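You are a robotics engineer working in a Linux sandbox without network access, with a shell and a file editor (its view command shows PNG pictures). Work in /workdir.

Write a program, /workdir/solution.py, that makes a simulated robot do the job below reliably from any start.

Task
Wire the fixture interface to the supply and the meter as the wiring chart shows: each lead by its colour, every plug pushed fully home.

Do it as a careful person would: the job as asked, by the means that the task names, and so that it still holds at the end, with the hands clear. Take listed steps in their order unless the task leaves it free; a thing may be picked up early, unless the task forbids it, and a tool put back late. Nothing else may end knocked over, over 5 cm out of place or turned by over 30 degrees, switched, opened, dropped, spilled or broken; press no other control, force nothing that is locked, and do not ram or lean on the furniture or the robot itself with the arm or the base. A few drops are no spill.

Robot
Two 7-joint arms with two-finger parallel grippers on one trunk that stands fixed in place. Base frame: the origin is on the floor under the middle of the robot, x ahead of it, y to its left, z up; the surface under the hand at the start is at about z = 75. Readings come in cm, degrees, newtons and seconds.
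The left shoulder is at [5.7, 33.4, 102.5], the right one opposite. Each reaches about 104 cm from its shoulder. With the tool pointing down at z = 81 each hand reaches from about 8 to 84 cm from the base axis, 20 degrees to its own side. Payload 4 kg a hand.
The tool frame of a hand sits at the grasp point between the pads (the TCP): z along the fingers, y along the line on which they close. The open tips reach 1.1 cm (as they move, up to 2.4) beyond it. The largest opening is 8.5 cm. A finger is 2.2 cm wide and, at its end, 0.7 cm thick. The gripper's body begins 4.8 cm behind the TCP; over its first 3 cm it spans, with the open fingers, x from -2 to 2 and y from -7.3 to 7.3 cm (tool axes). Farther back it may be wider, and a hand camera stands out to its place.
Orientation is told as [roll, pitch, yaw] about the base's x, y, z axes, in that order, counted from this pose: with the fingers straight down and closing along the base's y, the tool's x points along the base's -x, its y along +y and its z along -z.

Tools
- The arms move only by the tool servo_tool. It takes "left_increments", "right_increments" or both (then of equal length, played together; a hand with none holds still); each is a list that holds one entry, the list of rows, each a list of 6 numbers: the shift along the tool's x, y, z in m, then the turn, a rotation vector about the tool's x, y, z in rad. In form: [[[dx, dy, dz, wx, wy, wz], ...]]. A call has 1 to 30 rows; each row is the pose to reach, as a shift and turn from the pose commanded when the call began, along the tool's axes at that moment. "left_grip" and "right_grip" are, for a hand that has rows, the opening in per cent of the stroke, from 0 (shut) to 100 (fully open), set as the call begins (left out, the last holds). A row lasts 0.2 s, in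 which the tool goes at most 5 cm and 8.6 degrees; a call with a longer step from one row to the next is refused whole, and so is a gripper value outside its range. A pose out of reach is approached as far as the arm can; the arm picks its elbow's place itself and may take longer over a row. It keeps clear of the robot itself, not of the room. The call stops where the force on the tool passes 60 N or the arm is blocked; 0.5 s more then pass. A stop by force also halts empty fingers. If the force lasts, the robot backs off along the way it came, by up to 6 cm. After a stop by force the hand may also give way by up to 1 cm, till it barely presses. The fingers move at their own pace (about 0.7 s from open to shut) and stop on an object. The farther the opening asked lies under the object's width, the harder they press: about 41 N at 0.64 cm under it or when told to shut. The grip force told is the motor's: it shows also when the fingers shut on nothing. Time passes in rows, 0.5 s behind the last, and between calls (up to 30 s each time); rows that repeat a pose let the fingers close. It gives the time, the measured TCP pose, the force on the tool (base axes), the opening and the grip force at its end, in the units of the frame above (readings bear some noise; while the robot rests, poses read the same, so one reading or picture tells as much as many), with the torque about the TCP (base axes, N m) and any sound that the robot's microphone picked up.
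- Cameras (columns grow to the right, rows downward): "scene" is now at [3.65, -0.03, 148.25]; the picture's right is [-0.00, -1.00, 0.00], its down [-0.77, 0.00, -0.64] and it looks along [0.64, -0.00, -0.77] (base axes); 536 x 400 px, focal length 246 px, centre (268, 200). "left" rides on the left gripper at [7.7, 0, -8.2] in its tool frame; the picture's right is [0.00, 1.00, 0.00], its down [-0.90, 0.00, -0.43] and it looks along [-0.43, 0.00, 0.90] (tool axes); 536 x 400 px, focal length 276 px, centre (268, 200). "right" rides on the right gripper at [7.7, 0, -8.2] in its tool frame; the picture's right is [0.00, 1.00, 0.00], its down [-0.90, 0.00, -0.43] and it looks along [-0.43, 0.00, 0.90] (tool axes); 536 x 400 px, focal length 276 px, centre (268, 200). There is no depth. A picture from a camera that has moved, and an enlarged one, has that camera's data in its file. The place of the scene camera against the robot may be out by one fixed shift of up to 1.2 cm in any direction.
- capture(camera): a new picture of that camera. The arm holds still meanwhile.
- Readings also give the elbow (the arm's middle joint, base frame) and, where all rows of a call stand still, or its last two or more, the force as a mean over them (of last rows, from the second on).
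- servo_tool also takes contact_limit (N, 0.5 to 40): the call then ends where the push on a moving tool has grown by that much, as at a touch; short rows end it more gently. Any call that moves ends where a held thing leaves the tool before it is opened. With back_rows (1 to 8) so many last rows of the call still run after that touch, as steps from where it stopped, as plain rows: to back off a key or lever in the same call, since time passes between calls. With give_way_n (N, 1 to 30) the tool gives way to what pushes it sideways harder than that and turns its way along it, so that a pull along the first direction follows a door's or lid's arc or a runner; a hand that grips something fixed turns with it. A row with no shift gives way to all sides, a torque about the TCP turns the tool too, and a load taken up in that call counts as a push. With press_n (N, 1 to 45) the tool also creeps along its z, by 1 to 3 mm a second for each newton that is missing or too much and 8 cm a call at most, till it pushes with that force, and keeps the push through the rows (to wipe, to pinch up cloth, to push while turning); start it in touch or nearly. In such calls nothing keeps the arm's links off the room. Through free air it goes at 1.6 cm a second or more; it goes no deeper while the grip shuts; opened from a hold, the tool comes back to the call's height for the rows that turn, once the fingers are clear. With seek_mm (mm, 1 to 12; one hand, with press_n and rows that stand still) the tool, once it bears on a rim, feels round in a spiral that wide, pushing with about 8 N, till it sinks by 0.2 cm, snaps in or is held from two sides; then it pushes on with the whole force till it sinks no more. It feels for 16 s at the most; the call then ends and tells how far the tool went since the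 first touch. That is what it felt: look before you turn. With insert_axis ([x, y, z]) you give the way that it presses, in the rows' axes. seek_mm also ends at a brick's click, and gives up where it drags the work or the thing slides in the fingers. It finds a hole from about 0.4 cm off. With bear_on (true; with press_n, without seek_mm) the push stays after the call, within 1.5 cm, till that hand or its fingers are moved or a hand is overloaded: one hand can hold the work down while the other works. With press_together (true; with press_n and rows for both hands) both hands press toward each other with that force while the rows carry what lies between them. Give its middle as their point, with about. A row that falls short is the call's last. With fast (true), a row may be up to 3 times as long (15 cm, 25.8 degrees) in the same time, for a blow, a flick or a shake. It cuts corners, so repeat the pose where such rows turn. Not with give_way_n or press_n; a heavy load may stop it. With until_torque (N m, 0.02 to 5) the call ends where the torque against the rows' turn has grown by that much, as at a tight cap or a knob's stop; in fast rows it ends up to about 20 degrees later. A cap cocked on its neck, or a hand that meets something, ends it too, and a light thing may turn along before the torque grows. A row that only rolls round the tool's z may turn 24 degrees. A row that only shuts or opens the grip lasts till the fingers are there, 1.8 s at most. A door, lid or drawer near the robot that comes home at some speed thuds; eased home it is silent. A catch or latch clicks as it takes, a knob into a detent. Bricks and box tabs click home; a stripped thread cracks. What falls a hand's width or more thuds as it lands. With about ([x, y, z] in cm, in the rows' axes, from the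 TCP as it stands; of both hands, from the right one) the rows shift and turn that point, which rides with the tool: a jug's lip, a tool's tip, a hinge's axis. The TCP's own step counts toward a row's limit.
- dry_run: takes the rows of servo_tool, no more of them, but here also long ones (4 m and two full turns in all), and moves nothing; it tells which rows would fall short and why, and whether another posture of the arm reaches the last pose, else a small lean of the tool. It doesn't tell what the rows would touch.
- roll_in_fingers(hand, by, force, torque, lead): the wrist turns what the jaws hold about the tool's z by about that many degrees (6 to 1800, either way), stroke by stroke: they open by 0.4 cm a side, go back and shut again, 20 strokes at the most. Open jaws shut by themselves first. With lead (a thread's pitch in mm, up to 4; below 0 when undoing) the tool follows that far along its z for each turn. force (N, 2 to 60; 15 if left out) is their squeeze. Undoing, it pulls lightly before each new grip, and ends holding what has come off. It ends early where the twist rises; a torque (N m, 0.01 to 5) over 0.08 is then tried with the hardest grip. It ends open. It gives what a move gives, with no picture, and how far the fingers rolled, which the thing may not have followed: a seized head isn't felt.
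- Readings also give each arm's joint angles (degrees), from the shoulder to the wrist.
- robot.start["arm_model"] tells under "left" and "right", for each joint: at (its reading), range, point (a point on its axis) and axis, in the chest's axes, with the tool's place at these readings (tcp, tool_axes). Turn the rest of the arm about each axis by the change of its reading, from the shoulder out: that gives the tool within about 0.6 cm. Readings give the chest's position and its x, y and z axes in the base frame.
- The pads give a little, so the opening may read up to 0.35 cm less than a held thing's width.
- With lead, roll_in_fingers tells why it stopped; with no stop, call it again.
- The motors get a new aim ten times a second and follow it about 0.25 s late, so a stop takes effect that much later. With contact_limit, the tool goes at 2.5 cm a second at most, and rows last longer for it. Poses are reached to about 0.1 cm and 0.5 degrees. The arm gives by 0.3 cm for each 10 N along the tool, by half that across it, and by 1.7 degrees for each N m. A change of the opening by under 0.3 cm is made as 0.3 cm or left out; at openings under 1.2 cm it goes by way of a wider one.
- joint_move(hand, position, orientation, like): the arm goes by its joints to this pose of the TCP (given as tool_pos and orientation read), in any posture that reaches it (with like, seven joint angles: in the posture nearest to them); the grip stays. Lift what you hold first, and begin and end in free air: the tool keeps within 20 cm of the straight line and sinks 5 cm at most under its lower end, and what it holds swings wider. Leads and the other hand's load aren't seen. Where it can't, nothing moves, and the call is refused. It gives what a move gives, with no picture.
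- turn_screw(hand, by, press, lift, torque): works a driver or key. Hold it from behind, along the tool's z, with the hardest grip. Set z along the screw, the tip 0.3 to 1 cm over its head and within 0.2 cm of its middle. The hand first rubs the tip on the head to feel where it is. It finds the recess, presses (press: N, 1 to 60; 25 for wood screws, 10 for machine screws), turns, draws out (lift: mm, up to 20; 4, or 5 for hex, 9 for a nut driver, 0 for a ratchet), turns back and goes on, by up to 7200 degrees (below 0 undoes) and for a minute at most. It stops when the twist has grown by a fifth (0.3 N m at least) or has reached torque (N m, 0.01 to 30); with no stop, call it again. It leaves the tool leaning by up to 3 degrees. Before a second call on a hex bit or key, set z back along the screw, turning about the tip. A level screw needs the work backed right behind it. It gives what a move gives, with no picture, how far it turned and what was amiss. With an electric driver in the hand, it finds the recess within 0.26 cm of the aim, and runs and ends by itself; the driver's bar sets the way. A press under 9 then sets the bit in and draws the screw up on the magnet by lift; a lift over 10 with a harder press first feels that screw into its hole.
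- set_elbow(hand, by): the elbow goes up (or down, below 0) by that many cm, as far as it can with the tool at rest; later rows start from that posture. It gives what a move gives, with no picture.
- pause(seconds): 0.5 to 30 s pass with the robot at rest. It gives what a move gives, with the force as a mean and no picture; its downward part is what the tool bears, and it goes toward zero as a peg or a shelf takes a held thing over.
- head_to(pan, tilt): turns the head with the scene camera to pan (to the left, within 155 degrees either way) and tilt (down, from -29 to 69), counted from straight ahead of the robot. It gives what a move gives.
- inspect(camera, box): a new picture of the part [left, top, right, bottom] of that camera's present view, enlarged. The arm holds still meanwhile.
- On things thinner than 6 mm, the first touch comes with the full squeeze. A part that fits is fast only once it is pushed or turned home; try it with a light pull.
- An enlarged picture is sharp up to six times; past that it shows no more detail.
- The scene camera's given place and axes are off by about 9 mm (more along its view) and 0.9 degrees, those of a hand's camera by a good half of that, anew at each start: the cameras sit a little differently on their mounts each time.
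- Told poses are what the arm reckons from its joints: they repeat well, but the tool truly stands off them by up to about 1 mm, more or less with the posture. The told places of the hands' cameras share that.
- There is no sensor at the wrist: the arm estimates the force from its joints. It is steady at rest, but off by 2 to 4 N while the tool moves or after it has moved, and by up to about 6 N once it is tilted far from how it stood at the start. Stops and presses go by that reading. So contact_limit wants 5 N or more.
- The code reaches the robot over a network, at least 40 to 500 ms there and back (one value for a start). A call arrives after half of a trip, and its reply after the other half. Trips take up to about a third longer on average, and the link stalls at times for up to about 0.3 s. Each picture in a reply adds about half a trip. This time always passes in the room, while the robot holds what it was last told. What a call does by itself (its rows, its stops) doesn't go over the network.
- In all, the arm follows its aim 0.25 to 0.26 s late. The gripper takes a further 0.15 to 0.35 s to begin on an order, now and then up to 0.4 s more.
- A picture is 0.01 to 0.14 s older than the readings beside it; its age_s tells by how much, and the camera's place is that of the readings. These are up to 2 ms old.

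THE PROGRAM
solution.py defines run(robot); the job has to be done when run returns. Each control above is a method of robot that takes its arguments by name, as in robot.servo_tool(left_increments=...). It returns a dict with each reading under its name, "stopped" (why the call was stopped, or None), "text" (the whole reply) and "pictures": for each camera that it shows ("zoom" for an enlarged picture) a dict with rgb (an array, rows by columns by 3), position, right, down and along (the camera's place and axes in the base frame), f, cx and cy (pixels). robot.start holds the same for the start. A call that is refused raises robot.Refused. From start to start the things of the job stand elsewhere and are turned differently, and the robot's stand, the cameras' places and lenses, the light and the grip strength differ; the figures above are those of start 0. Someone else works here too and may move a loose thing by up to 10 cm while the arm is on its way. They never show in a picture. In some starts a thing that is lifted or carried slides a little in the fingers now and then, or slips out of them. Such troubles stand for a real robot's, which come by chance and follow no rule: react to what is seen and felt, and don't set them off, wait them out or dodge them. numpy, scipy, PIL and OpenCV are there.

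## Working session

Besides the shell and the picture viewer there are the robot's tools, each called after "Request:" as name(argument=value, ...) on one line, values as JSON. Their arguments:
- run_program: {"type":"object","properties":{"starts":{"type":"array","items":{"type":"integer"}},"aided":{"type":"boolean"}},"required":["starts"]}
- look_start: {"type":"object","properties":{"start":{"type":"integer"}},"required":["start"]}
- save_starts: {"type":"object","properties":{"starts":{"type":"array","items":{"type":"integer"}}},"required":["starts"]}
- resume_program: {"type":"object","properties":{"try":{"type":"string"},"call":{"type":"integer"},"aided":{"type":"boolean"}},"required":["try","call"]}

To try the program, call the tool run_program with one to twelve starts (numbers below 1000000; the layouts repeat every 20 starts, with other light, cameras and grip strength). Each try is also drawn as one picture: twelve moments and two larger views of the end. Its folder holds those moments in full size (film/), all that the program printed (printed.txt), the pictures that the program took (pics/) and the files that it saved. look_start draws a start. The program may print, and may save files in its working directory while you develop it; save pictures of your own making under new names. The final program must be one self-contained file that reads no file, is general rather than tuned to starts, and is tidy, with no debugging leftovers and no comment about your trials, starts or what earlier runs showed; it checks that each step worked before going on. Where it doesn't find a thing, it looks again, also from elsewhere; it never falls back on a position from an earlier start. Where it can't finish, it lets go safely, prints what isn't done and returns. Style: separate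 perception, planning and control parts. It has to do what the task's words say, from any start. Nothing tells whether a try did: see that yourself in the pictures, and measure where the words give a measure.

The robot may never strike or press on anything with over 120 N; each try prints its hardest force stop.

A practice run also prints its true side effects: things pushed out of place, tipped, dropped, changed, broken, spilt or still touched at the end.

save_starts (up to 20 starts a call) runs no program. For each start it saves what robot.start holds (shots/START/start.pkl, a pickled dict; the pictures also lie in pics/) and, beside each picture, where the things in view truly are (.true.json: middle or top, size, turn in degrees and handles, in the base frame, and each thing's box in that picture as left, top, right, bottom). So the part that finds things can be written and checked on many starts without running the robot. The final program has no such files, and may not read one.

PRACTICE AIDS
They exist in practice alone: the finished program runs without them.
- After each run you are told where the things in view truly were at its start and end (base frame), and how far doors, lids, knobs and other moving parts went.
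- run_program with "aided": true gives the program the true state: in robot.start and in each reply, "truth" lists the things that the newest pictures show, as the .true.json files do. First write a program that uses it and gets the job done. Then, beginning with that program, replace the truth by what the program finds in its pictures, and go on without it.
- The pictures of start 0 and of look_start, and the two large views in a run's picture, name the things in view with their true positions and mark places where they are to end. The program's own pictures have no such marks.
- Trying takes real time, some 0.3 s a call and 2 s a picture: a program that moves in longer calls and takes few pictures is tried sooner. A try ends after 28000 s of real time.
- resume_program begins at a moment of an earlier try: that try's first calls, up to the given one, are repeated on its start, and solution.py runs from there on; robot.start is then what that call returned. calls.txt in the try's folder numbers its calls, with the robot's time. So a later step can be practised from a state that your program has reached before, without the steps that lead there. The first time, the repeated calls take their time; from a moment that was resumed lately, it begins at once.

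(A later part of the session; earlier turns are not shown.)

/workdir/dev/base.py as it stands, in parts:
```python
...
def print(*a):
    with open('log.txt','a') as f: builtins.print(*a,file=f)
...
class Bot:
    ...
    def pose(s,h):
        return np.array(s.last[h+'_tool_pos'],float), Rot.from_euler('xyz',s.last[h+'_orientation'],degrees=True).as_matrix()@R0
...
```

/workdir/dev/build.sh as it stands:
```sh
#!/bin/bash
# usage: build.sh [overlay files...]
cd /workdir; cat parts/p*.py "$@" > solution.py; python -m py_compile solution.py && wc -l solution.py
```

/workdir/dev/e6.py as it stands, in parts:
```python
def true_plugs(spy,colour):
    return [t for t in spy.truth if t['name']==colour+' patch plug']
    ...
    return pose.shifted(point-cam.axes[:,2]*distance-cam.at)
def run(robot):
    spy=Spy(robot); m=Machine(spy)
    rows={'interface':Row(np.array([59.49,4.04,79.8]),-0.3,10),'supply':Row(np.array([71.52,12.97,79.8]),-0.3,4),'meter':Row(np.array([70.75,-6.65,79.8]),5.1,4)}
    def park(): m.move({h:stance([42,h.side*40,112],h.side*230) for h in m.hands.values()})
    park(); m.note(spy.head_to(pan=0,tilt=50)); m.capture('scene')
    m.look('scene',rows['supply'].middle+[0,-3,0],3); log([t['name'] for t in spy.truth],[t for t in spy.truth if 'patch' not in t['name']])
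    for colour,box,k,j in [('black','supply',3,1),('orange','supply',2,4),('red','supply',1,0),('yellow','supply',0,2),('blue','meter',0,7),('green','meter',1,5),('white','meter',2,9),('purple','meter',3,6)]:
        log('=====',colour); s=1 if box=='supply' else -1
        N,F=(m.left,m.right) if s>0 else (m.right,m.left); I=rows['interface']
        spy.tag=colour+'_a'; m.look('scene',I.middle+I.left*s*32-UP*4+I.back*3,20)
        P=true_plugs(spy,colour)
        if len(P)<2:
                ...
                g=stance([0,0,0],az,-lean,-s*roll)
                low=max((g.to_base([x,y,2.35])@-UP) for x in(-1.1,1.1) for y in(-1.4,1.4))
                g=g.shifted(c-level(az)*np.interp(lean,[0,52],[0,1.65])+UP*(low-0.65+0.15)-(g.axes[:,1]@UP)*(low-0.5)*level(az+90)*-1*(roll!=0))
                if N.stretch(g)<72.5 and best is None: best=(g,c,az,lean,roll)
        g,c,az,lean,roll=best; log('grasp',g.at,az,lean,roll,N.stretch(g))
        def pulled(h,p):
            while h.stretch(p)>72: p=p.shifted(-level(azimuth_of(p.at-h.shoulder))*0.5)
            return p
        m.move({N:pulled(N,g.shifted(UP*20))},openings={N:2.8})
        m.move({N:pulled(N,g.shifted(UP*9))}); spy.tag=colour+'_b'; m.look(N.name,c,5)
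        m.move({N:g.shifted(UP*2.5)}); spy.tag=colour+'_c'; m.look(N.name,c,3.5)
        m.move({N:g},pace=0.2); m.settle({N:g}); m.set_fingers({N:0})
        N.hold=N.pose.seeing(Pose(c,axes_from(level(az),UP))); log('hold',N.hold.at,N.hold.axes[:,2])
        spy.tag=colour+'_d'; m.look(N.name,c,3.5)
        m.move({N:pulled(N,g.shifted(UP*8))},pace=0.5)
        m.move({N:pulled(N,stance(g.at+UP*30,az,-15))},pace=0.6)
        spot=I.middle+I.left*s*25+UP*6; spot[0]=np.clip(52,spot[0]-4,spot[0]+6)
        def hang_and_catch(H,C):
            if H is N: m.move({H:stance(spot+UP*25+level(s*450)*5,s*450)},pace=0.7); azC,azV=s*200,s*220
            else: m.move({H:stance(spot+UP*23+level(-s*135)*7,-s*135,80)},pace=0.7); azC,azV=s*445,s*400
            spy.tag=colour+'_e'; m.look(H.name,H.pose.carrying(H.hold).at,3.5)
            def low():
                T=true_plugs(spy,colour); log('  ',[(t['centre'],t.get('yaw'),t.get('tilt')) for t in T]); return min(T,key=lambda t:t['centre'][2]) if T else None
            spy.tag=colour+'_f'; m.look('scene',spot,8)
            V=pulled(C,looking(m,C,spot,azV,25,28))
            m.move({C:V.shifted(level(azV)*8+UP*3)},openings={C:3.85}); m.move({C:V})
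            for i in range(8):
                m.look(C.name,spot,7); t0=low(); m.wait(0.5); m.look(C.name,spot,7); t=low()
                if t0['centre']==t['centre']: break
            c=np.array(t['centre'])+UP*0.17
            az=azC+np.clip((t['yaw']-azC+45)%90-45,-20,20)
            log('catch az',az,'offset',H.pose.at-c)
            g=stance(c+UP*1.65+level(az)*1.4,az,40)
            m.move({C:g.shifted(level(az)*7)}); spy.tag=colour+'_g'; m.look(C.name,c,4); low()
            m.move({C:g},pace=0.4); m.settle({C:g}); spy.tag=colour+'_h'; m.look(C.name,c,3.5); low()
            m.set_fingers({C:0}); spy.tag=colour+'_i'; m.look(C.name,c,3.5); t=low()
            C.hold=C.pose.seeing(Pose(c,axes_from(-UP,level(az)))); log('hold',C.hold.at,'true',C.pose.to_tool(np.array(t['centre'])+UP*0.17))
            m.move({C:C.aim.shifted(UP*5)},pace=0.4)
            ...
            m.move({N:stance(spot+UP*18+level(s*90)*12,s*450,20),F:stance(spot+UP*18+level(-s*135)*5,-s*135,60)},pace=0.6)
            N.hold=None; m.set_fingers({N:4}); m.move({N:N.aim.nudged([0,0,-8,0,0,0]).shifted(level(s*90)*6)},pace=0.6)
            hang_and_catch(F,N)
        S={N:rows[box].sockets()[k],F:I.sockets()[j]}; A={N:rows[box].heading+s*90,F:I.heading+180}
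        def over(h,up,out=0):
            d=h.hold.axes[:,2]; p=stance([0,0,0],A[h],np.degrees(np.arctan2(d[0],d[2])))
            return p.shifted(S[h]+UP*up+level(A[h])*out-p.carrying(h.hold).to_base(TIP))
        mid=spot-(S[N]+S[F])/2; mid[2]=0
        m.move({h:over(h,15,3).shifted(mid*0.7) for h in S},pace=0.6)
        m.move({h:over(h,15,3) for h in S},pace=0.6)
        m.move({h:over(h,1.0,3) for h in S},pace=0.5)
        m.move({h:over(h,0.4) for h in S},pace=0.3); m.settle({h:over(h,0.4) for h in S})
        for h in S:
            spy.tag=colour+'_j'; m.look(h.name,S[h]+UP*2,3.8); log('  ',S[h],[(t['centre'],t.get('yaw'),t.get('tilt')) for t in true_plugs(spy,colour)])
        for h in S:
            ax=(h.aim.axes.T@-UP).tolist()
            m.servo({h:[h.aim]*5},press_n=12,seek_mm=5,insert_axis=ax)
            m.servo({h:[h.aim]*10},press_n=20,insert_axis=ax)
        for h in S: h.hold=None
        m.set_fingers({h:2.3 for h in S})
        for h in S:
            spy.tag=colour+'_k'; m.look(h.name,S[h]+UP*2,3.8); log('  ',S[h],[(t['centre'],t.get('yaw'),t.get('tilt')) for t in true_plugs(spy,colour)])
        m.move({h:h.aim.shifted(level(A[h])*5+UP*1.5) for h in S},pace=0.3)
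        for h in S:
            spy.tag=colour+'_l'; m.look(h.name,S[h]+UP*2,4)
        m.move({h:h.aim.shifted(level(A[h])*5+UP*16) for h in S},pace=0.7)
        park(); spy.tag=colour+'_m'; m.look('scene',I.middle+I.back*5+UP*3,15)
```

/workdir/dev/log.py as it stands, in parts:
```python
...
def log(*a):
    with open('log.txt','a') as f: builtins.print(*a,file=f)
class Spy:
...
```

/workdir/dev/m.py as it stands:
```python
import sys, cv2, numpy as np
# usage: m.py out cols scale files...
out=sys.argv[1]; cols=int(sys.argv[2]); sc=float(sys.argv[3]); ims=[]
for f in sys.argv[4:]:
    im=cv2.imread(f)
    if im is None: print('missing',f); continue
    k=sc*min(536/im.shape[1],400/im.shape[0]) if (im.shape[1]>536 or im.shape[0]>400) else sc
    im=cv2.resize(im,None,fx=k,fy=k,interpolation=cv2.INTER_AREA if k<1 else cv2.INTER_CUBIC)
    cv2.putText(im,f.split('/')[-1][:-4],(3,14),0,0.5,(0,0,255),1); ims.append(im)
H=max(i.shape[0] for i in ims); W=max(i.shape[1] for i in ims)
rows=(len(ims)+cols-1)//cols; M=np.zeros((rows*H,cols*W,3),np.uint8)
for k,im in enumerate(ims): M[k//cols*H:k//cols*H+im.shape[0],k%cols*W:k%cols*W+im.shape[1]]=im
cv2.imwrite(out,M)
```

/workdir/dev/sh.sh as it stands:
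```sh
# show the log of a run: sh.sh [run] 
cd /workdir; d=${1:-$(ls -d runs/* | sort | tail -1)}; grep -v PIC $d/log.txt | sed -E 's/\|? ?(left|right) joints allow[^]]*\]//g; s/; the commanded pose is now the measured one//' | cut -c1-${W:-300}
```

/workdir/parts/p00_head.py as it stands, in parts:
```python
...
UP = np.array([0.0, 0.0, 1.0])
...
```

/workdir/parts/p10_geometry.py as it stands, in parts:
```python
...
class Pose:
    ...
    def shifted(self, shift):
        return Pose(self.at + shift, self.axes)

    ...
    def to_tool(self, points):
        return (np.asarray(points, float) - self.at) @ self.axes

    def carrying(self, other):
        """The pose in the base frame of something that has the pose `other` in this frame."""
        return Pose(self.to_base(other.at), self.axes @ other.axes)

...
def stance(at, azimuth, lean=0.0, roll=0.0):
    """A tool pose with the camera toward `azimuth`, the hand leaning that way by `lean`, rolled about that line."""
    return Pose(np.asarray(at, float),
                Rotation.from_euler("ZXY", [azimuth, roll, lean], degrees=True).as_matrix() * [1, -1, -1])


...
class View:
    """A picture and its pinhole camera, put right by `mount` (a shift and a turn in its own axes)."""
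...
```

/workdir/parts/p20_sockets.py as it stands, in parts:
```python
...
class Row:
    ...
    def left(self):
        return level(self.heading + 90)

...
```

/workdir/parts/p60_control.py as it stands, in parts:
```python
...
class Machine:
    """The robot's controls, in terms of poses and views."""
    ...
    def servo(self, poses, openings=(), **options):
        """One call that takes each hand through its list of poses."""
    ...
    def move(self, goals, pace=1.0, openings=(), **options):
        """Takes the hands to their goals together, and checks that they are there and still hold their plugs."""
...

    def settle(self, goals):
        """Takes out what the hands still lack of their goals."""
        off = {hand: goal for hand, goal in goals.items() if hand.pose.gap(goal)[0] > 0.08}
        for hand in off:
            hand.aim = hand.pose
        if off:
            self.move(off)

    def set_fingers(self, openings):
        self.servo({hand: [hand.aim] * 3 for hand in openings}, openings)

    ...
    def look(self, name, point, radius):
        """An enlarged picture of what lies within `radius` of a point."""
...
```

```bash
cd /workdir; python - <<'E'
s=open('dev/e6.py').read()
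s=s.replace("""            m.servo({h:[h.aim]*5},press_n=12,seek_mm=5,insert_axis=ax)
            m.servo({h:[h.aim]*10},press_n=20,insert_axis=ax)
""","""            r=m.servo({h:[h.aim]*5},press_n=22,seek_mm=6,insert_axis=ax)
            if 'snap' not in r['text']: log('NO SNAP')
""")
s=s.replace("""        m.move({h:over(h,15,3).shifted(mid*0.7) for h in S},pace=0.6)
""","""        def at(h,p):
            q=over(h,0); return q.shifted(p-q.carrying(h.hold).at)
        dd=(I.back+I.left*s)*3.5; P0=spot+UP*12
        m.move({N:at(N,P0+dd),F:at(F,P0-dd)},pace=0.6)
        for h in S:
            for o in S:
                spy.tag=colour+'_in'+o.name[0].upper(); m.look(h.name,o.pose.carrying(o.hold).at,3.5)
            T=true_plugs(spy,colour)
            if T:
                t=min(T,key=lambda t:np.linalg.norm(t['centre']-h.pose.at)); c=h.pose.to_tool(np.array(t['centre'])+UP*0.17); log('inspect',h.name,h.hold.at,c,t['yaw'],t['tilt'])
                if np.linalg.norm(c-h.hold.at)<1.5: h.hold=Pose(c*[1,0,1],h.hold.axes)
""")
s=s.replace("m.move({h:over(h,0.4) for h in S},pace=0.3); m.settle({h:over(h,0.4) for h in S})","m.move({h:over(h,0.4) for h in S},pace=0.3)")
s=s.replace("m.settle({N:g}); ","").replace("m.settle({C:g}); ","")
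s=s.replace("spy=Spy(robot); m=Machine(spy)","spy=Spy(robot); m=Machine(spy); spy.extra=lambda:{h.name:(h.hold.at,h.hold.axes) for h in m.hands.values() if h.hold}")
s=s.replace("        m.move({N:pulled(N,g.shifted(UP*20))}","        m.move({N:pulled(N,g.shifted(UP*20))}")
s=s.replace("def run(robot):","def run(robot):\n    try: job(robot)\n    except Setback as e: log('SETBACK',e)\ndef job(robot):")
open('dev/e6.py','w').write(s)
s=open('parts/p60_control.py').read()
a=s.index('    def settle(');b=s.index('    def set_fingers')
open('parts/p60_control.py','w').write(s[:a]+s[b:])
E
dev/build.sh dev/log.py dev/e6.py
```

```text
560 solution.py
```

Request:
run_program(starts=[0], aided=true)

```text
start 0: the program ran to its end; ended at 78 s after 51 calls; force stops 0; side effects: none; picture: runs/017_start0/film.png
truly, at the start (base frame, cm): yellow patch lead middle [71.4, 40.5, 75.3]; yellow patch plug middle [67.6, 32.4, 75.6], turned 169.0 degrees; yellow patch plug middle [71.8, 31.6, 75.6], turned 169.0 degrees; red patch lead middle [50.2, 37.8, 75.3]; red patch plug middle [47.6, 29.2, 75.6], turned 177.0 degrees; red patch plug middle [51.8, 29.0, 75.6], turned 177.0 degrees; orange patch lead middle [77.1, 39.1, 75.3]; orange patch plug middle [75.6, 30.3, 75.6], turned -176.0 degrees; orange patch plug middle [79.8, 30.6, 75.6], turned -176.0 degrees; black patch lead middle [57.0, 37.7, 75.3]; black patch plug middle [58.2, 28.9, 75.6], turned -159.0 degrees; black patch plug middle [62.1, 30.4, 75.6], turned -159.0 degrees; blue patch lead middle [70.7, -29.2, 75.3]; blue patch plug middle [67.5, -20.8, 75.6], turned 7.0 degrees; blue patch plug middle [71.6, -20.3, 75.6], turned 7.0 degrees; green patch lead middle [49.1, -32.2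, 75.4]
truly, at the end (base frame, cm): yellow patch lead middle [71.4, 40.5, 75.3]; yellow patch plug middle [67.6, 32.4, 75.6], turned 169.0 degrees; yellow patch plug middle [71.8, 31.6, 75.6], turned 169.0 degrees; red patch lead middle [50.2, 37.8, 75.3]; red patch plug middle [47.6, 29.2, 75.6], turned 177.0 degrees; red patch plug middle [51.8, 29.0, 75.6], turned 177.0 degrees; orange patch lead middle [77.1, 39.1, 75.3]; orange patch plug middle [75.6, 30.3, 75.6], turned -176.0 degrees; orange patch plug middle [79.8, 30.6, 75.6], turned -176.0 degrees; black patch lead middle [64.7, 9.2, 83.9]; black patch plug middle [71.5, 7.9, 80.9], turned -1.0 degrees; black patch plug middle [59.5, 15.9, 80.9], turned 179.0 degrees; blue patch lead middle [70.7, -29.2, 75.3]; blue patch plug middle [67.5, -20.8, 75.6], turned 7.0 degrees; blue patch plug middle [71.6, -20.3, 75.6], turned 7.0 degrees; green patch lead middle [49.1, -32.2, 75.4]
```

```bash
cd /workdir; dev/sh.sh | grep -E "=====|grasp|catch|hold|inspect|SNAP|SETB|went|heard|short|stopp" | sed -E 's/ J\[[^]]*\]//; s/stopped in row . \((left|right) hand\): it sank.*/sank/; s/the (left|right) tool went since the first touch/went/'; dev/sh.sh | tail -4
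```

```text
===== black
grasp [57.55 30.6  77.46] -69.0 52 0 47.881673247352815
hold [-0.43 -0.    2.46] [ 0.62 -0.    0.78]
catch az 180.0 offset [ 0.54  5.52 24.96]
hold [-0.03  0.    2.18] true [-0.05  0.    2.32]
inspect left [-0.43 -0.    2.46] [-0.39 -0.05  2.46] 0.0 1
inspect right [-0.03  0.    2.18] [-0.07  0.02  2.27] 180.0 0
42 servo t 64.8 r43 {'press_n': 22, 'seek_mm': 6} L [71.53,9.84,82.72] [-0.3,-40.0,-90.6] F[-0.6,-0.1,2.7] w1.27 | went: [0.03, 0.1, -1.01] | heard: snap | sank
43 servo t 68.9 r47 {'press_n': 22, 'seek_mm': 6} R [57.88,15.94,82.75] [-0.1,-41.8,-0.7] F[-0.5,-2.6,0.2] w1.27 | went: [-0.1, 0.03, -1.02] | heard: snap | sank
SETBACK the left hand can't get to where it was sent
47 servo t 73.3 r50  L [71.57,14.79,84.2] [-0.3,-40.0,-90.6] F[-0.5,-0.5,-0.4] w2.29 J[-3,63,-4,52,-38,71,-73] R [52.87,15.94,84.23] [-0.1,-41.8,-0.7] F[1.0,-1.7,-0.6] w2.29 J[63,51,2,81,58,41,73] 
50 servo t 76.4 r51  L [71.53,19.85,100.25] [-0.3,-40.0,-90.6] F[-0.8,0.0,-0.3] w2.29 J[-7,56,-3,37,-36,90,-83] R [47.92,16.02,100.21] [-0.1,-41.8,-0.7] F[0.9,-3.1,0.6] w2.29 J[64,36,-4,77,49,58,87] 
51 servo t 78.1 r52  L [68.88,21.61,101.12] [-0.1,-36.5,-110.4] F[-0.5,0.0,0.0] w2.29 J[-5,69,-4,3,-33,118,-79] R [47.17,8.97,101.71] [-0.1,-36.8,-6.7] F[-1.2,-2.2,0.4] w2.29 J[58,30,-6,83,44,60,89] left hand out of reach, approached as far as the arm can: row 5 (row 5: joint 6 at its end (1 is at t
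SETBACK the left hand can't get to where it was sent
```

```bash
cd /workdir; python - <<'E'
s=open('dev/e6.py').read()
s=s.replace("        park(); spy.tag=colour+'_m'","        m.move({N:stance([48,s*42,110],s*450),F:stance([38,-s*30,110],s*180)}); m.move({N:stance([48,s*42,110],s*270)}); spy.tag=colour+'_m'")
open('dev/e6.py','w').write(s)
E
dev/build.sh dev/log.py dev/e6.py; cat > dev/brief.sh <<'E'
cd /workdir; dev/sh.sh $1 | grep -E "=====|grasp|catch|hold|inspect|SNAP|SETB|went|heard|short|stopp" | sed -E 's/ J\[[^]]*\]//g; s/stopped in row . \((left|right) hand\): it sank.*/sank/; s/the (left|right) tool went since the first touch/went/; s/\{.press_n[^}]*\}//'
E
chmod +x dev/brief.sh
```

```text
560 solution.py
```

Request:
run_program(starts=[0], aided=true)

```text
start 0: the program crashed; ended at 430 s after 257 calls; force stops 0; side effects: none; picture: runs/018_start0/film.png
truly, at the start (base frame, cm): yellow patch lead middle [71.4, 40.5, 75.3]; yellow patch plug middle [67.6, 32.4, 75.6], turned 169.0 degrees; yellow patch plug middle [71.8, 31.6, 75.6], turned 169.0 degrees; red patch lead middle [50.2, 37.8, 75.3]; red patch plug middle [47.6, 29.2, 75.6], turned 177.0 degrees; red patch plug middle [51.8, 29.0, 75.6], turned 177.0 degrees; orange patch lead middle [77.1, 39.1, 75.3]; orange patch plug middle [75.6, 30.3, 75.6], turned -176.0 degrees; orange patch plug middle [79.8, 30.6, 75.6], turned -176.0 degrees; black patch lead middle [57.0, 37.7, 75.3]; black patch plug middle [58.2, 28.9, 75.6], turned -159.0 degrees; black patch plug middle [62.1, 30.4, 75.6], turned -159.0 degrees; blue patch lead middle [70.7, -29.2, 75.3]; blue patch plug middle [67.5, -20.8, 75.6], turned 7.0 degrees; blue patch plug middle [71.6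, -20.3, 75.6], turned 7.0 degrees; green patch lead middle [49.1, -32.2, 75.4]
truly, at the end (base frame, cm): yellow patch lead middle [67.4, 12.1, 85.2]; yellow patch plug middle [71.5, 18.1, 80.9], turned -1.0 degrees; yellow patch plug middle [59.6, 12.5, 81.5], turned 178.0 degrees; red patch lead middle [65.2, 13.8, 84.0]; red patch plug middle [71.5, 14.7, 80.9], turned -3.0 degrees; red patch plug middle [59.5, 19.3, 80.9], turned 179.0 degrees; orange patch lead middle [67.4, 5.4, 84.8]; orange patch plug middle [71.5, 11.3, 80.9], turned -1.0 degrees; orange patch plug middle [59.5, 5.7, 80.9], turned 179.0 degrees; black patch lead middle [64.7, 9.1, 84.2]; black patch plug middle [71.5, 7.9, 80.9], turned -1.0 degrees; black patch plug middle [59.6, 15.9, 81.5], turned 176.0 degrees; blue patch lead middle [64.7, 0.6, 85.4]; blue patch plug middle [70.3, -1.6, 80.9], turned -174.0 degrees; blue patch plug middle [59.5, -4.5, 80.9], turned 1.0 degrees; green patch lead middle [49.1, -32.2, 75.4]
Traceback (most recent call last):
  File "solution.py", line 463, in run
    try: job(robot)
         ~~~^^^^^^^
  File "solution.py", line 488, in job
    g,c,az,lean,roll=best; log('grasp',g.at,az,lean,roll,N.stretch(g))
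    ^^^^^^^^^^^^^^^^
TypeError: cannot unpack non-iterable NoneType object
```

```bash
cd /workdir; dev/brief.sh | tail -n +9; dev/sh.sh | tail -3
```

```text
43 servo t 71.1 r52  R [57.54,15.94,83.08] [-0.4,-42.2,-0.9] F[1.7,-1.8,1.4] w1.27 | went: [-0.23, 0.03, -0.84] | sank
NO SNAP
===== orange
grasp [75.47 32.12 77.46] -86.0 52 0 72.12275747042513
hold [-0.41 -0.01  2.45] [0.62 0.   0.79]
catch az 180.0 offset [ 0.81  5.56 24.58]
hold [-0.09 -0.03  2.11] true [ 0.28 -0.03  1.93]
inspect left [-0.41 -0.01  2.45] [-0.44  0.04  2.52] -1.0 0
inspect right [-0.09 -0.03  2.11] [0.31 0.03 2.06] 179.0 0
91 servo t 149.5 r102  L [71.51,13.28,82.7] [-0.3,-40.1,-90.7] F[-1.0,-1.0,2.9] w1.27 | went: [0.03, 0.11, -1.02] | heard: snap | sank
92 servo t 153.5 r106  R [58.37,5.73,82.77] [-0.3,-41.0,-0.6] F[2.4,-1.9,1.2] w1.33 | went: [-0.08, -0.05, -1.28] | heard: snap | sank
===== red
grasp [47.7  31.02 77.46] 267.0 52 0 48.91393289561379
hold [-0.4   0.04  2.43] [0.62 0.   0.79]
catch az 180.0 offset [ 0.71  5.42 24.5 ]
hold [-0.09 -0.02  2.12] true [ 0.14 -0.02  1.93]
inspect left [-0.4   0.04  2.43] [-0.42  0.03  2.33] -1.0 1
inspect right [-0.09 -0.02  2.12] [ 0.19 -0.02  1.93] 180.0 1
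143 servo t 233.0 r157  L [71.55,16.61,82.63] [0.2,-39.9,-92.4] F[-1.5,-0.9,2.7] w1.27 | went: [0.01, 0.16, -1.31] | heard: snap | sank
144 servo t 238.2 r163  R [58.34,19.31,82.66] [-0.3,-40.9,-0.1] F[0.0,-2.6,1.8] w1.33 | went: [-0.11, -0.08, -1.32] | heard: snap | sank
===== yellow
grasp [67.95 34.19 77.46] 259.0 52 0 71.59265298142574
hold [-0.35  0.01  2.41] [0.62 0.   0.79]
catch az 180.0 offset [ 0.73  5.48 24.59]
hold [-0.04  0.05  2.08] true [-0.48  0.05  2.33]
inspect left [-0.35  0.01  2.41] [-0.41 -0.03  2.44] -1.0 1
inspect right [-0.04  0.05  2.08] [-0.42 -0.01  2.36] 180.0 3
192 servo t 316.9 r215  L [71.55,20.03,82.7] [-0.9,-40.6,-90.7] F[-1.1,0.5,2.8] w1.27 | went: [0.03, 0.11, -1.32] | heard: snap | sank
193 servo t 321.9 r221  R [57.46,12.52,83.01] [0.4,-41.6,-1.3] F[1.8,-1.0,0.8] w1.27 | went: [-0.25, -0.1, -0.93] | sank
NO SNAP
===== blue
grasp [ 67.72 -22.61  77.46] 97.0 52 0 66.64263154926593
hold [-0.38  0.03  2.43] [0.62 0.   0.79]
catch az -180.0 offset [ 0.73 -5.48 24.89]
hold [-0.01 -0.    2.12] true [-0.16 -0.    2.25]
inspect right [-0.38  0.03  2.43] [-0.41 -0.05  2.44] -175.0 1
inspect left [-0.01 -0.    2.12] [-0.18  0.05  2.25] 0.0 1
241 servo t 403.3 r278  R [70.5,-3.47,82.69] [-0.1,-40.7,95.6] F[-2.8,-0.4,0.0] w1.27 | went: [0.05, -0.12, -1.05] | heard: snap | sank
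242 servo t 407.1 r283  L [57.77,-4.51,82.64] [-0.6,-41.1,0.3] F[0.0,2.1,3.4] w1.27 | went: [-0.07, 0.02, -1.05] | heard: snap | sank
===== green
254 servo t 427.0 r291  R [55.0,-33.05,91.99] [0.3,30.1,-89.8] F[-2.4,-0.9,1.7] w2.29 J[-4,37,21,87,-42,75,131]
256 servo t 429.4 r292  R [67.97,-32.99,84.93] [0.3,30.1,-89.8] F[-2.0,0.1,-0.4] w2.29 J[-6,57,19,58,-45,80,122]
[]
```

```bash
cd /workdir; d=runs/018_start0; python dev/m.py tmp/a.png 3 1.0 $d/*_m_scene.png $d/*yellow_j_*.png $d/*yellow_l_*.png
```

```text
(no output)
```

View /workdir/tmp/a.png

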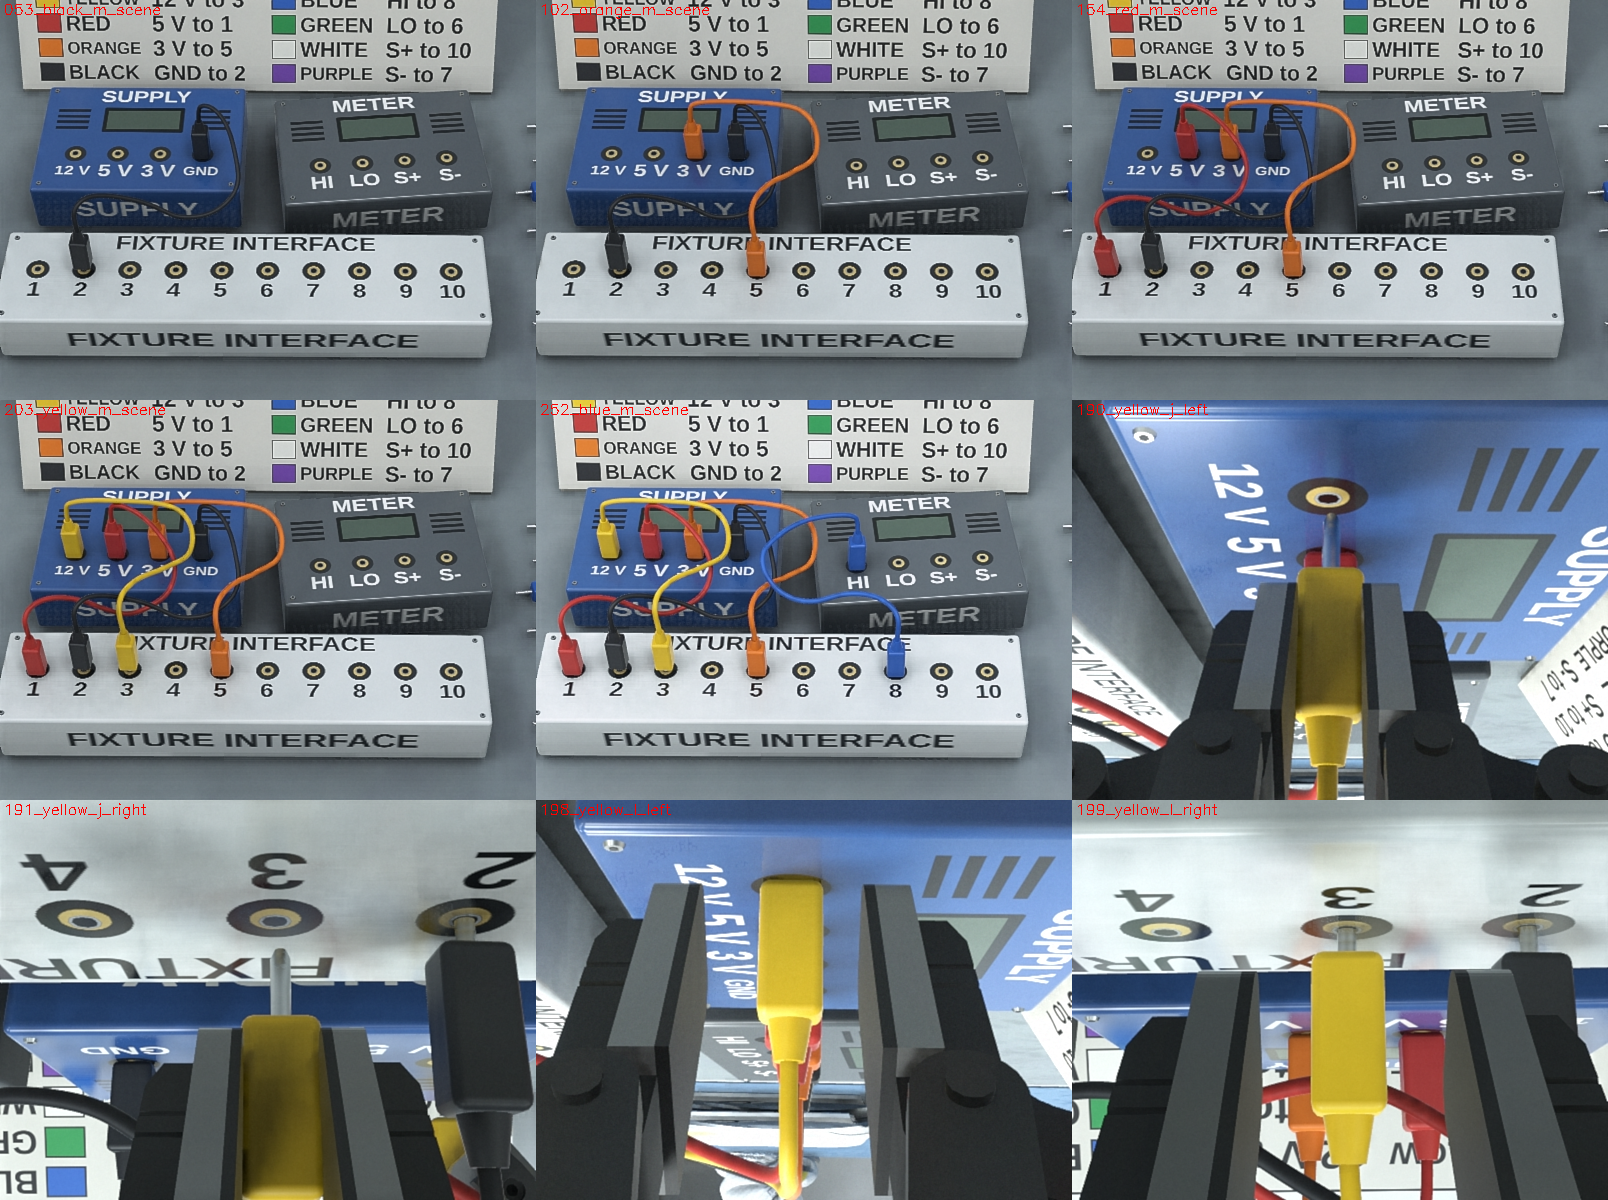

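```bash
cd /workdir; d=runs/018_start0; python dev/m.py tmp/a.png 4 0.75 $d/*black_in*.png $d/*red_in*.png $d/*blue_in*.png $(ls $d/*red_f_right.png | tail -1) $d/*red_g*.png $(ls $d/*blue_f_left.png | tail -1) $d/*blue_g*.png; dev/sh.sh | grep -A22 "===== yellow" | tail -8;  dev/sh.sh | grep -A42 "===== yellow" | tail -20 | cut -c1-170
```

```text
   [([55.6, 33.8, 108.2], -1.0, 38), ([54.9, 28.6, 86.0], 156.0, 3)]
173 pause t 290.6 r192 {'seconds': 0.5} 
   [([55.6, 33.8, 108.2], 0.0, 38), ([54.9, 28.6, 86.0], 156.0, 3)]
catch az 180.0 offset [ 0.73  5.48 24.59]
175 servo t 293.5 r194  R [46.49,28.62,87.78] [-0.1,-40.1,0.0] F[1.9,-2.2,0.5] w3.87 J[86,63,40,55,2,53,108]
   [([55.6, 33.8, 108.2], 0.0, 38), ([54.9, 28.6, 86.0], 156.0, 3)]
177 servo t 295.9 r195  R [53.54,28.55,87.73] [-0.1,-40.1,0.0] F[1.5,-1.6,0.3] w3.87 J[78,66,39,45,0,55,113]
   [([55.6, 33.8, 108.2], 0.0, 38), ([54.9, 28.6, 86.0], 156.0, 3)]
179 servo t 298.2 r196 {'right_grip': 0.0} R [53.53,28.55,87.74] [-0.1,-40.1,0.0] F[1.6,-1.8,0.2] w1.33 J[78,66,39,45,0,55,113]
   [([55.6, 33.8, 108.2], 0.0, 38), ([55.4, 28.6, 86.1], -180.0, 3)]
hold [-0.04  0.05  2.08] true [-0.48  0.05  2.33]
181 servo t 300.6 r198  R [53.54,28.61,92.82] [0.0,-40.1,0.0] F[0.8,-2.6,1.3] w1.33 J[77,63,38,42,1,60,115]
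182 servo t 303.7 r201  L [59.13,34.33,99.44] [0.4,-38.1,-90.6] F[-1.7,-0.1,1.3] w1.33 J[-6,42,28,70,-50,95,-51] R [50.76,25.52,99.41] [0.0,-40.1,-0.4] F[1.2,-2.1,2.0] w1
inspect left [-0.35  0.01  2.41] [-0.41 -0.03  2.44] -1.0 1
inspect right [-0.04  0.05  2.08] [-0.42 -0.01  2.36] 180.0 3
187 servo t 307.6 r205  L [71.53,22.88,99.2] [0.4,-38.1,-90.6] F[-2.1,1.0,1.0] w1.27 J[0,56,25,39,-57,97,-74] R [54.71,12.6,99.01] [-0.1,-40.1,-0.4] F[0.0,-2.4,1.6] w1.27
188 servo t 310.2 r207  L [71.54,22.91,85.16] [0.2,-38.2,-90.1] F[-2.0,0.4,1.0] w1.27 J[1,63,24,51,-59,84,-61] R [54.7,12.6,85.02] [-0.1,-40.1,-0.4] F[-0.3,-2.4,2.6] w1.2
189 servo t 312.2 r209  L [71.55,19.89,84.6] [0.2,-38.2,-90.2] F[-0.5,1.6,0.6] w1.27 J[3,63,23,53,-59,82,-62] R [57.72,12.55,84.44] [-0.1,-40.1,-0.4] F[0.2,-3.0,2.8] w1.2
   [71.55 18.07 79.8 ] [([71.6, 18.1, 82.7], 0.0, 0), ([59.6, 12.6, 82.8], 180.0, 3)]
   [59.53 12.54 79.8 ] [([71.6, 18.1, 82.7], 0.0, 0), ([59.6, 12.6, 82.8], 180.0, 3)]
192 servo t 316.9 r215 {'press_n': 22, 'seek_mm': 6} L [71.55,20.03,82.7] [-0.9,-40.6,-90.7] F[-1.1,0.5,2.8] w1.27 J[1,66,21,50,-60,83,-61] | the left tool went since the
193 servo t 321.9 r221 {'press_n': 22, 'seek_mm': 6} R [57.46,12.52,83.01] [0.4,-41.6,-1.3] F[1.8,-1.0,0.8] w1.27 J[78,57,41,84,4,22,115] | the right tool went since the 
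NO SNAP
194 servo t 323.6 r222 {'left_grip': 27.1, 'right_grip': 27.1} L [71.55,20.03,82.69] [-0.9,-40.6,-90.7] F[-0.9,1.0,1.9] w2.29 J[1,66,21,50,-60,83,-61] R [57.46,12.51,83.0
   [71.55 18.07 79.8 ] [([71.5, 18.1, 80.9], -1.0, 1), ([59.5, 12.5, 81.4], 178.0, 1)]
   [59.53 12.54 79.8 ] [([71.5, 18.1, 80.9], -1.0, 1), ([59.5, 12.5, 81.4], 178.0, 1)]
197 servo t 326.3 r224  L [71.59,25.01,84.13] [-0.9,-40.6,-90.7] F[-0.3,-1.3,2.4] w2.29 J[-3,66,22,47,-58,87,-61] R [52.54,12.58,84.4] [0.4,-41.6,-1.4] F[1.9,-1.9,0.9] w2
200 servo t 329.6 r225  L [71.6,30.08,100.16] [-0.9,-40.5,-90.7] F[-1.4,-0.1,0.1] w2.29 J[-10,61,21,26,-57,106,-76] R [47.43,12.55,100.41] [0.4,-41.6,-1.4] F[0.1,-2.1,1.7
```

View /workdir/tmp/a.png

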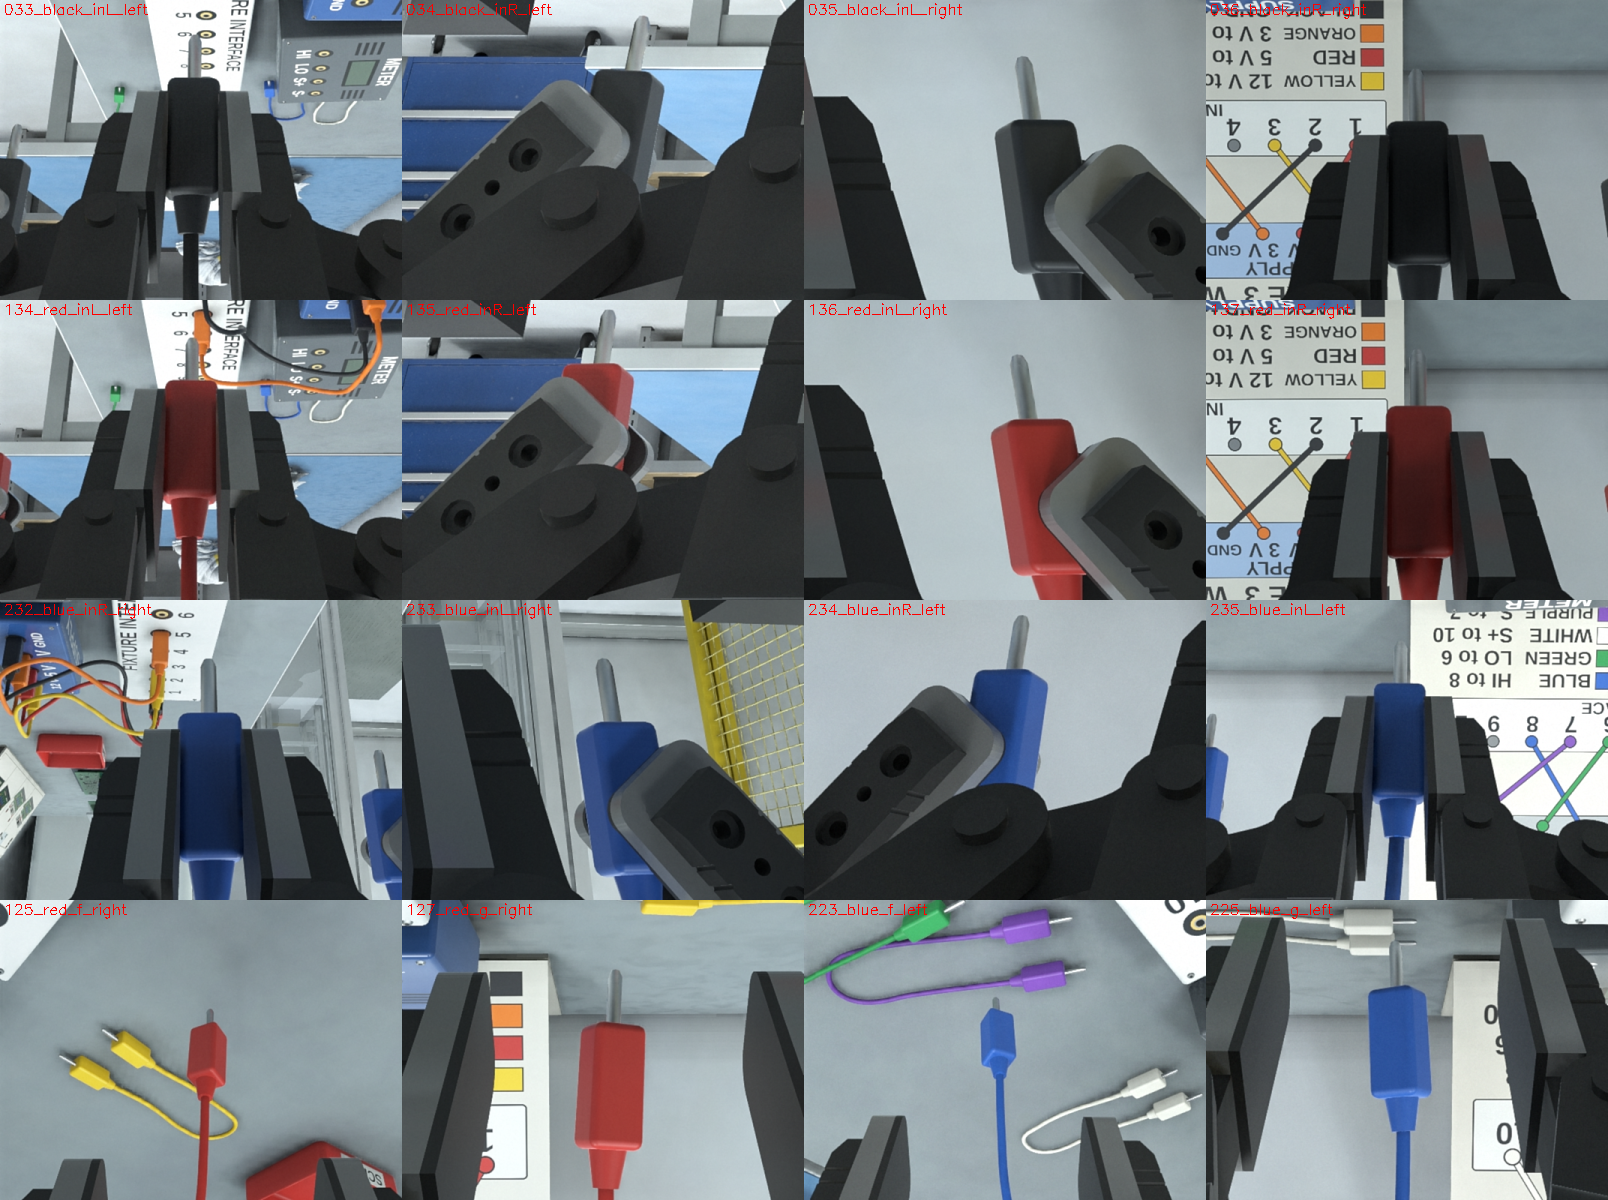

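```bash
cd /workdir; cat > tmp/lib.py <<'E'
import sys,pickle,time,glob,json,os
for f in sorted(glob.glob('/workdir/parts/p*.py')): exec(open(f).read())
np.set_printoptions(suppress=True,precision=2,linewidth=200)
def load(f):
    f=f[:-4] if f[-4]=='.' else f
    d=pickle.load(open(f+'.pkl','rb'))
    if 'rgb' not in d['pic']: d['pic']['rgb']=cv2.imread(f+'.png')[...,::-1]
    return d
E
cat > tmp/col.py <<'E'
exec(open('tmp/lib.py').read())
S={}
B=[]
for k in range(20):
    st=pickle.load(open(f'shots/{k}/start.pkl','rb'))
    for cam in ('scene','left','right'):
        v=View(st['pictures'][cam]); hsv=cv2.cvtColor(v.rgb/255,cv2.COLOR_RGB2HSV)
        b=np.median(v.rgb[120:300,120:420].reshape(-1,3),0); B.append(b)
        if cam=='scene': continue
        sat=(hsv[...,1]>0.35)&(hsv[...,2]>0.25); sat=cv2.erode(sat.astype(np.uint8),np.ones((5,5)))
        n,l,s,c=cv2.connectedComponentsWithStats(sat)
        for i in range(1,n):
            if 15<s[i,4]<400:
                col=np.median(v.rgb[l==i],0); h=cv2.cvtColor(col[None,None]/255,cv2.COLOR_RGB2HSV)[0,0]; S.setdefault(0,[]).append(h)
H=np.array(S[0]); H[:,0]=(H[:,0]+30)%360-30
for lo,hi in((-30,12),(12,36),(36,80),(80,180),(180,240),(240,330)):
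    x=H[(H[:,0]>=lo)&(H[:,0]<hi)]; print(lo,hi,len(x),np.percentile(x,[0,5,50,95,100],axis=0).T.round(2).tolist())
B=np.array(B); print(np.percentile(B.mean(1),[0,5,50,95,100]),np.percentile(B/B.mean(1,keepdims=True),[0,5,50,95,100],axis=0).T)
E
python tmp/col.py; python - <<'E'
import pickle,glob
for f in sorted(glob.glob('/workdir/runs/018_start0/*_j_*left.pkl')):
    r=pickle.load(open(f,'rb'))['read']; print(f[-22:],r['left_elbow'],r['right_elbow'])
E
```

```text
-30 12 82 [[-1.14, 0.0, 1.97, 4.0, 5.16], [0.44, 0.53, 0.64, 0.71, 0.74], [0.47, 0.71, 0.84, 0.96, 0.98]]
12 36 106 [[23.23, 24.27, 26.15, 29.42, 32.84], [0.66, 0.69, 0.75, 0.8, 0.83], [0.51, 0.74, 0.92, 1.0, 1.0]]
36 80 90 [[46.47, 47.44, 50.45, 58.24, 59.62], [0.56, 0.63, 0.72, 0.79, 0.8], [0.78, 0.86, 0.95, 1.0, 1.0]]
80 180 75 [[130.98, 133.56, 139.78, 144.16, 145.59], [0.4, 0.48, 0.57, 0.64, 0.67], [0.31, 0.38, 0.61, 0.7, 0.76]]
180 240 91 [[201.82, 212.82, 219.19, 220.9, 221.38], [0.37, 0.47, 0.68, 0.71, 0.73], [0.28, 0.55, 0.73, 0.87, 0.95]]
240 330 61 [[258.98, 261.67, 266.43, 274.57, 275.74], [0.37, 0.46, 0.52, 0.56, 0.56], [0.35, 0.59, 0.68, 0.8, 0.86]]
[ 96.33 112.33 142.67 163.52 180.33] [[0.86 0.9  0.95 1.   1.01]
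 [0.97 0.98 1.   1.02 1.02]
 [0.99 1.   1.04 1.11 1.12]]
0/040_black_j_left.pkl [43.21, 32.2, 122.12] [25.1, -5.2, 127.61]
/089_orange_j_left.pkl [43.22, 30.6, 122.12] [19.68, -5.31, 131.01]
rt0/141_red_j_left.pkl [43.21, 32.2, 122.11] [18.69, 1.01, 123.82]
/190_yellow_j_left.pkl [43.61, 31.2, 121.21] [14.89, 0.7, 125.99]
t0/240_blue_j_left.pkl [19.3, 5.51, 131.4] [42.21, -17.89, 117.76]
```

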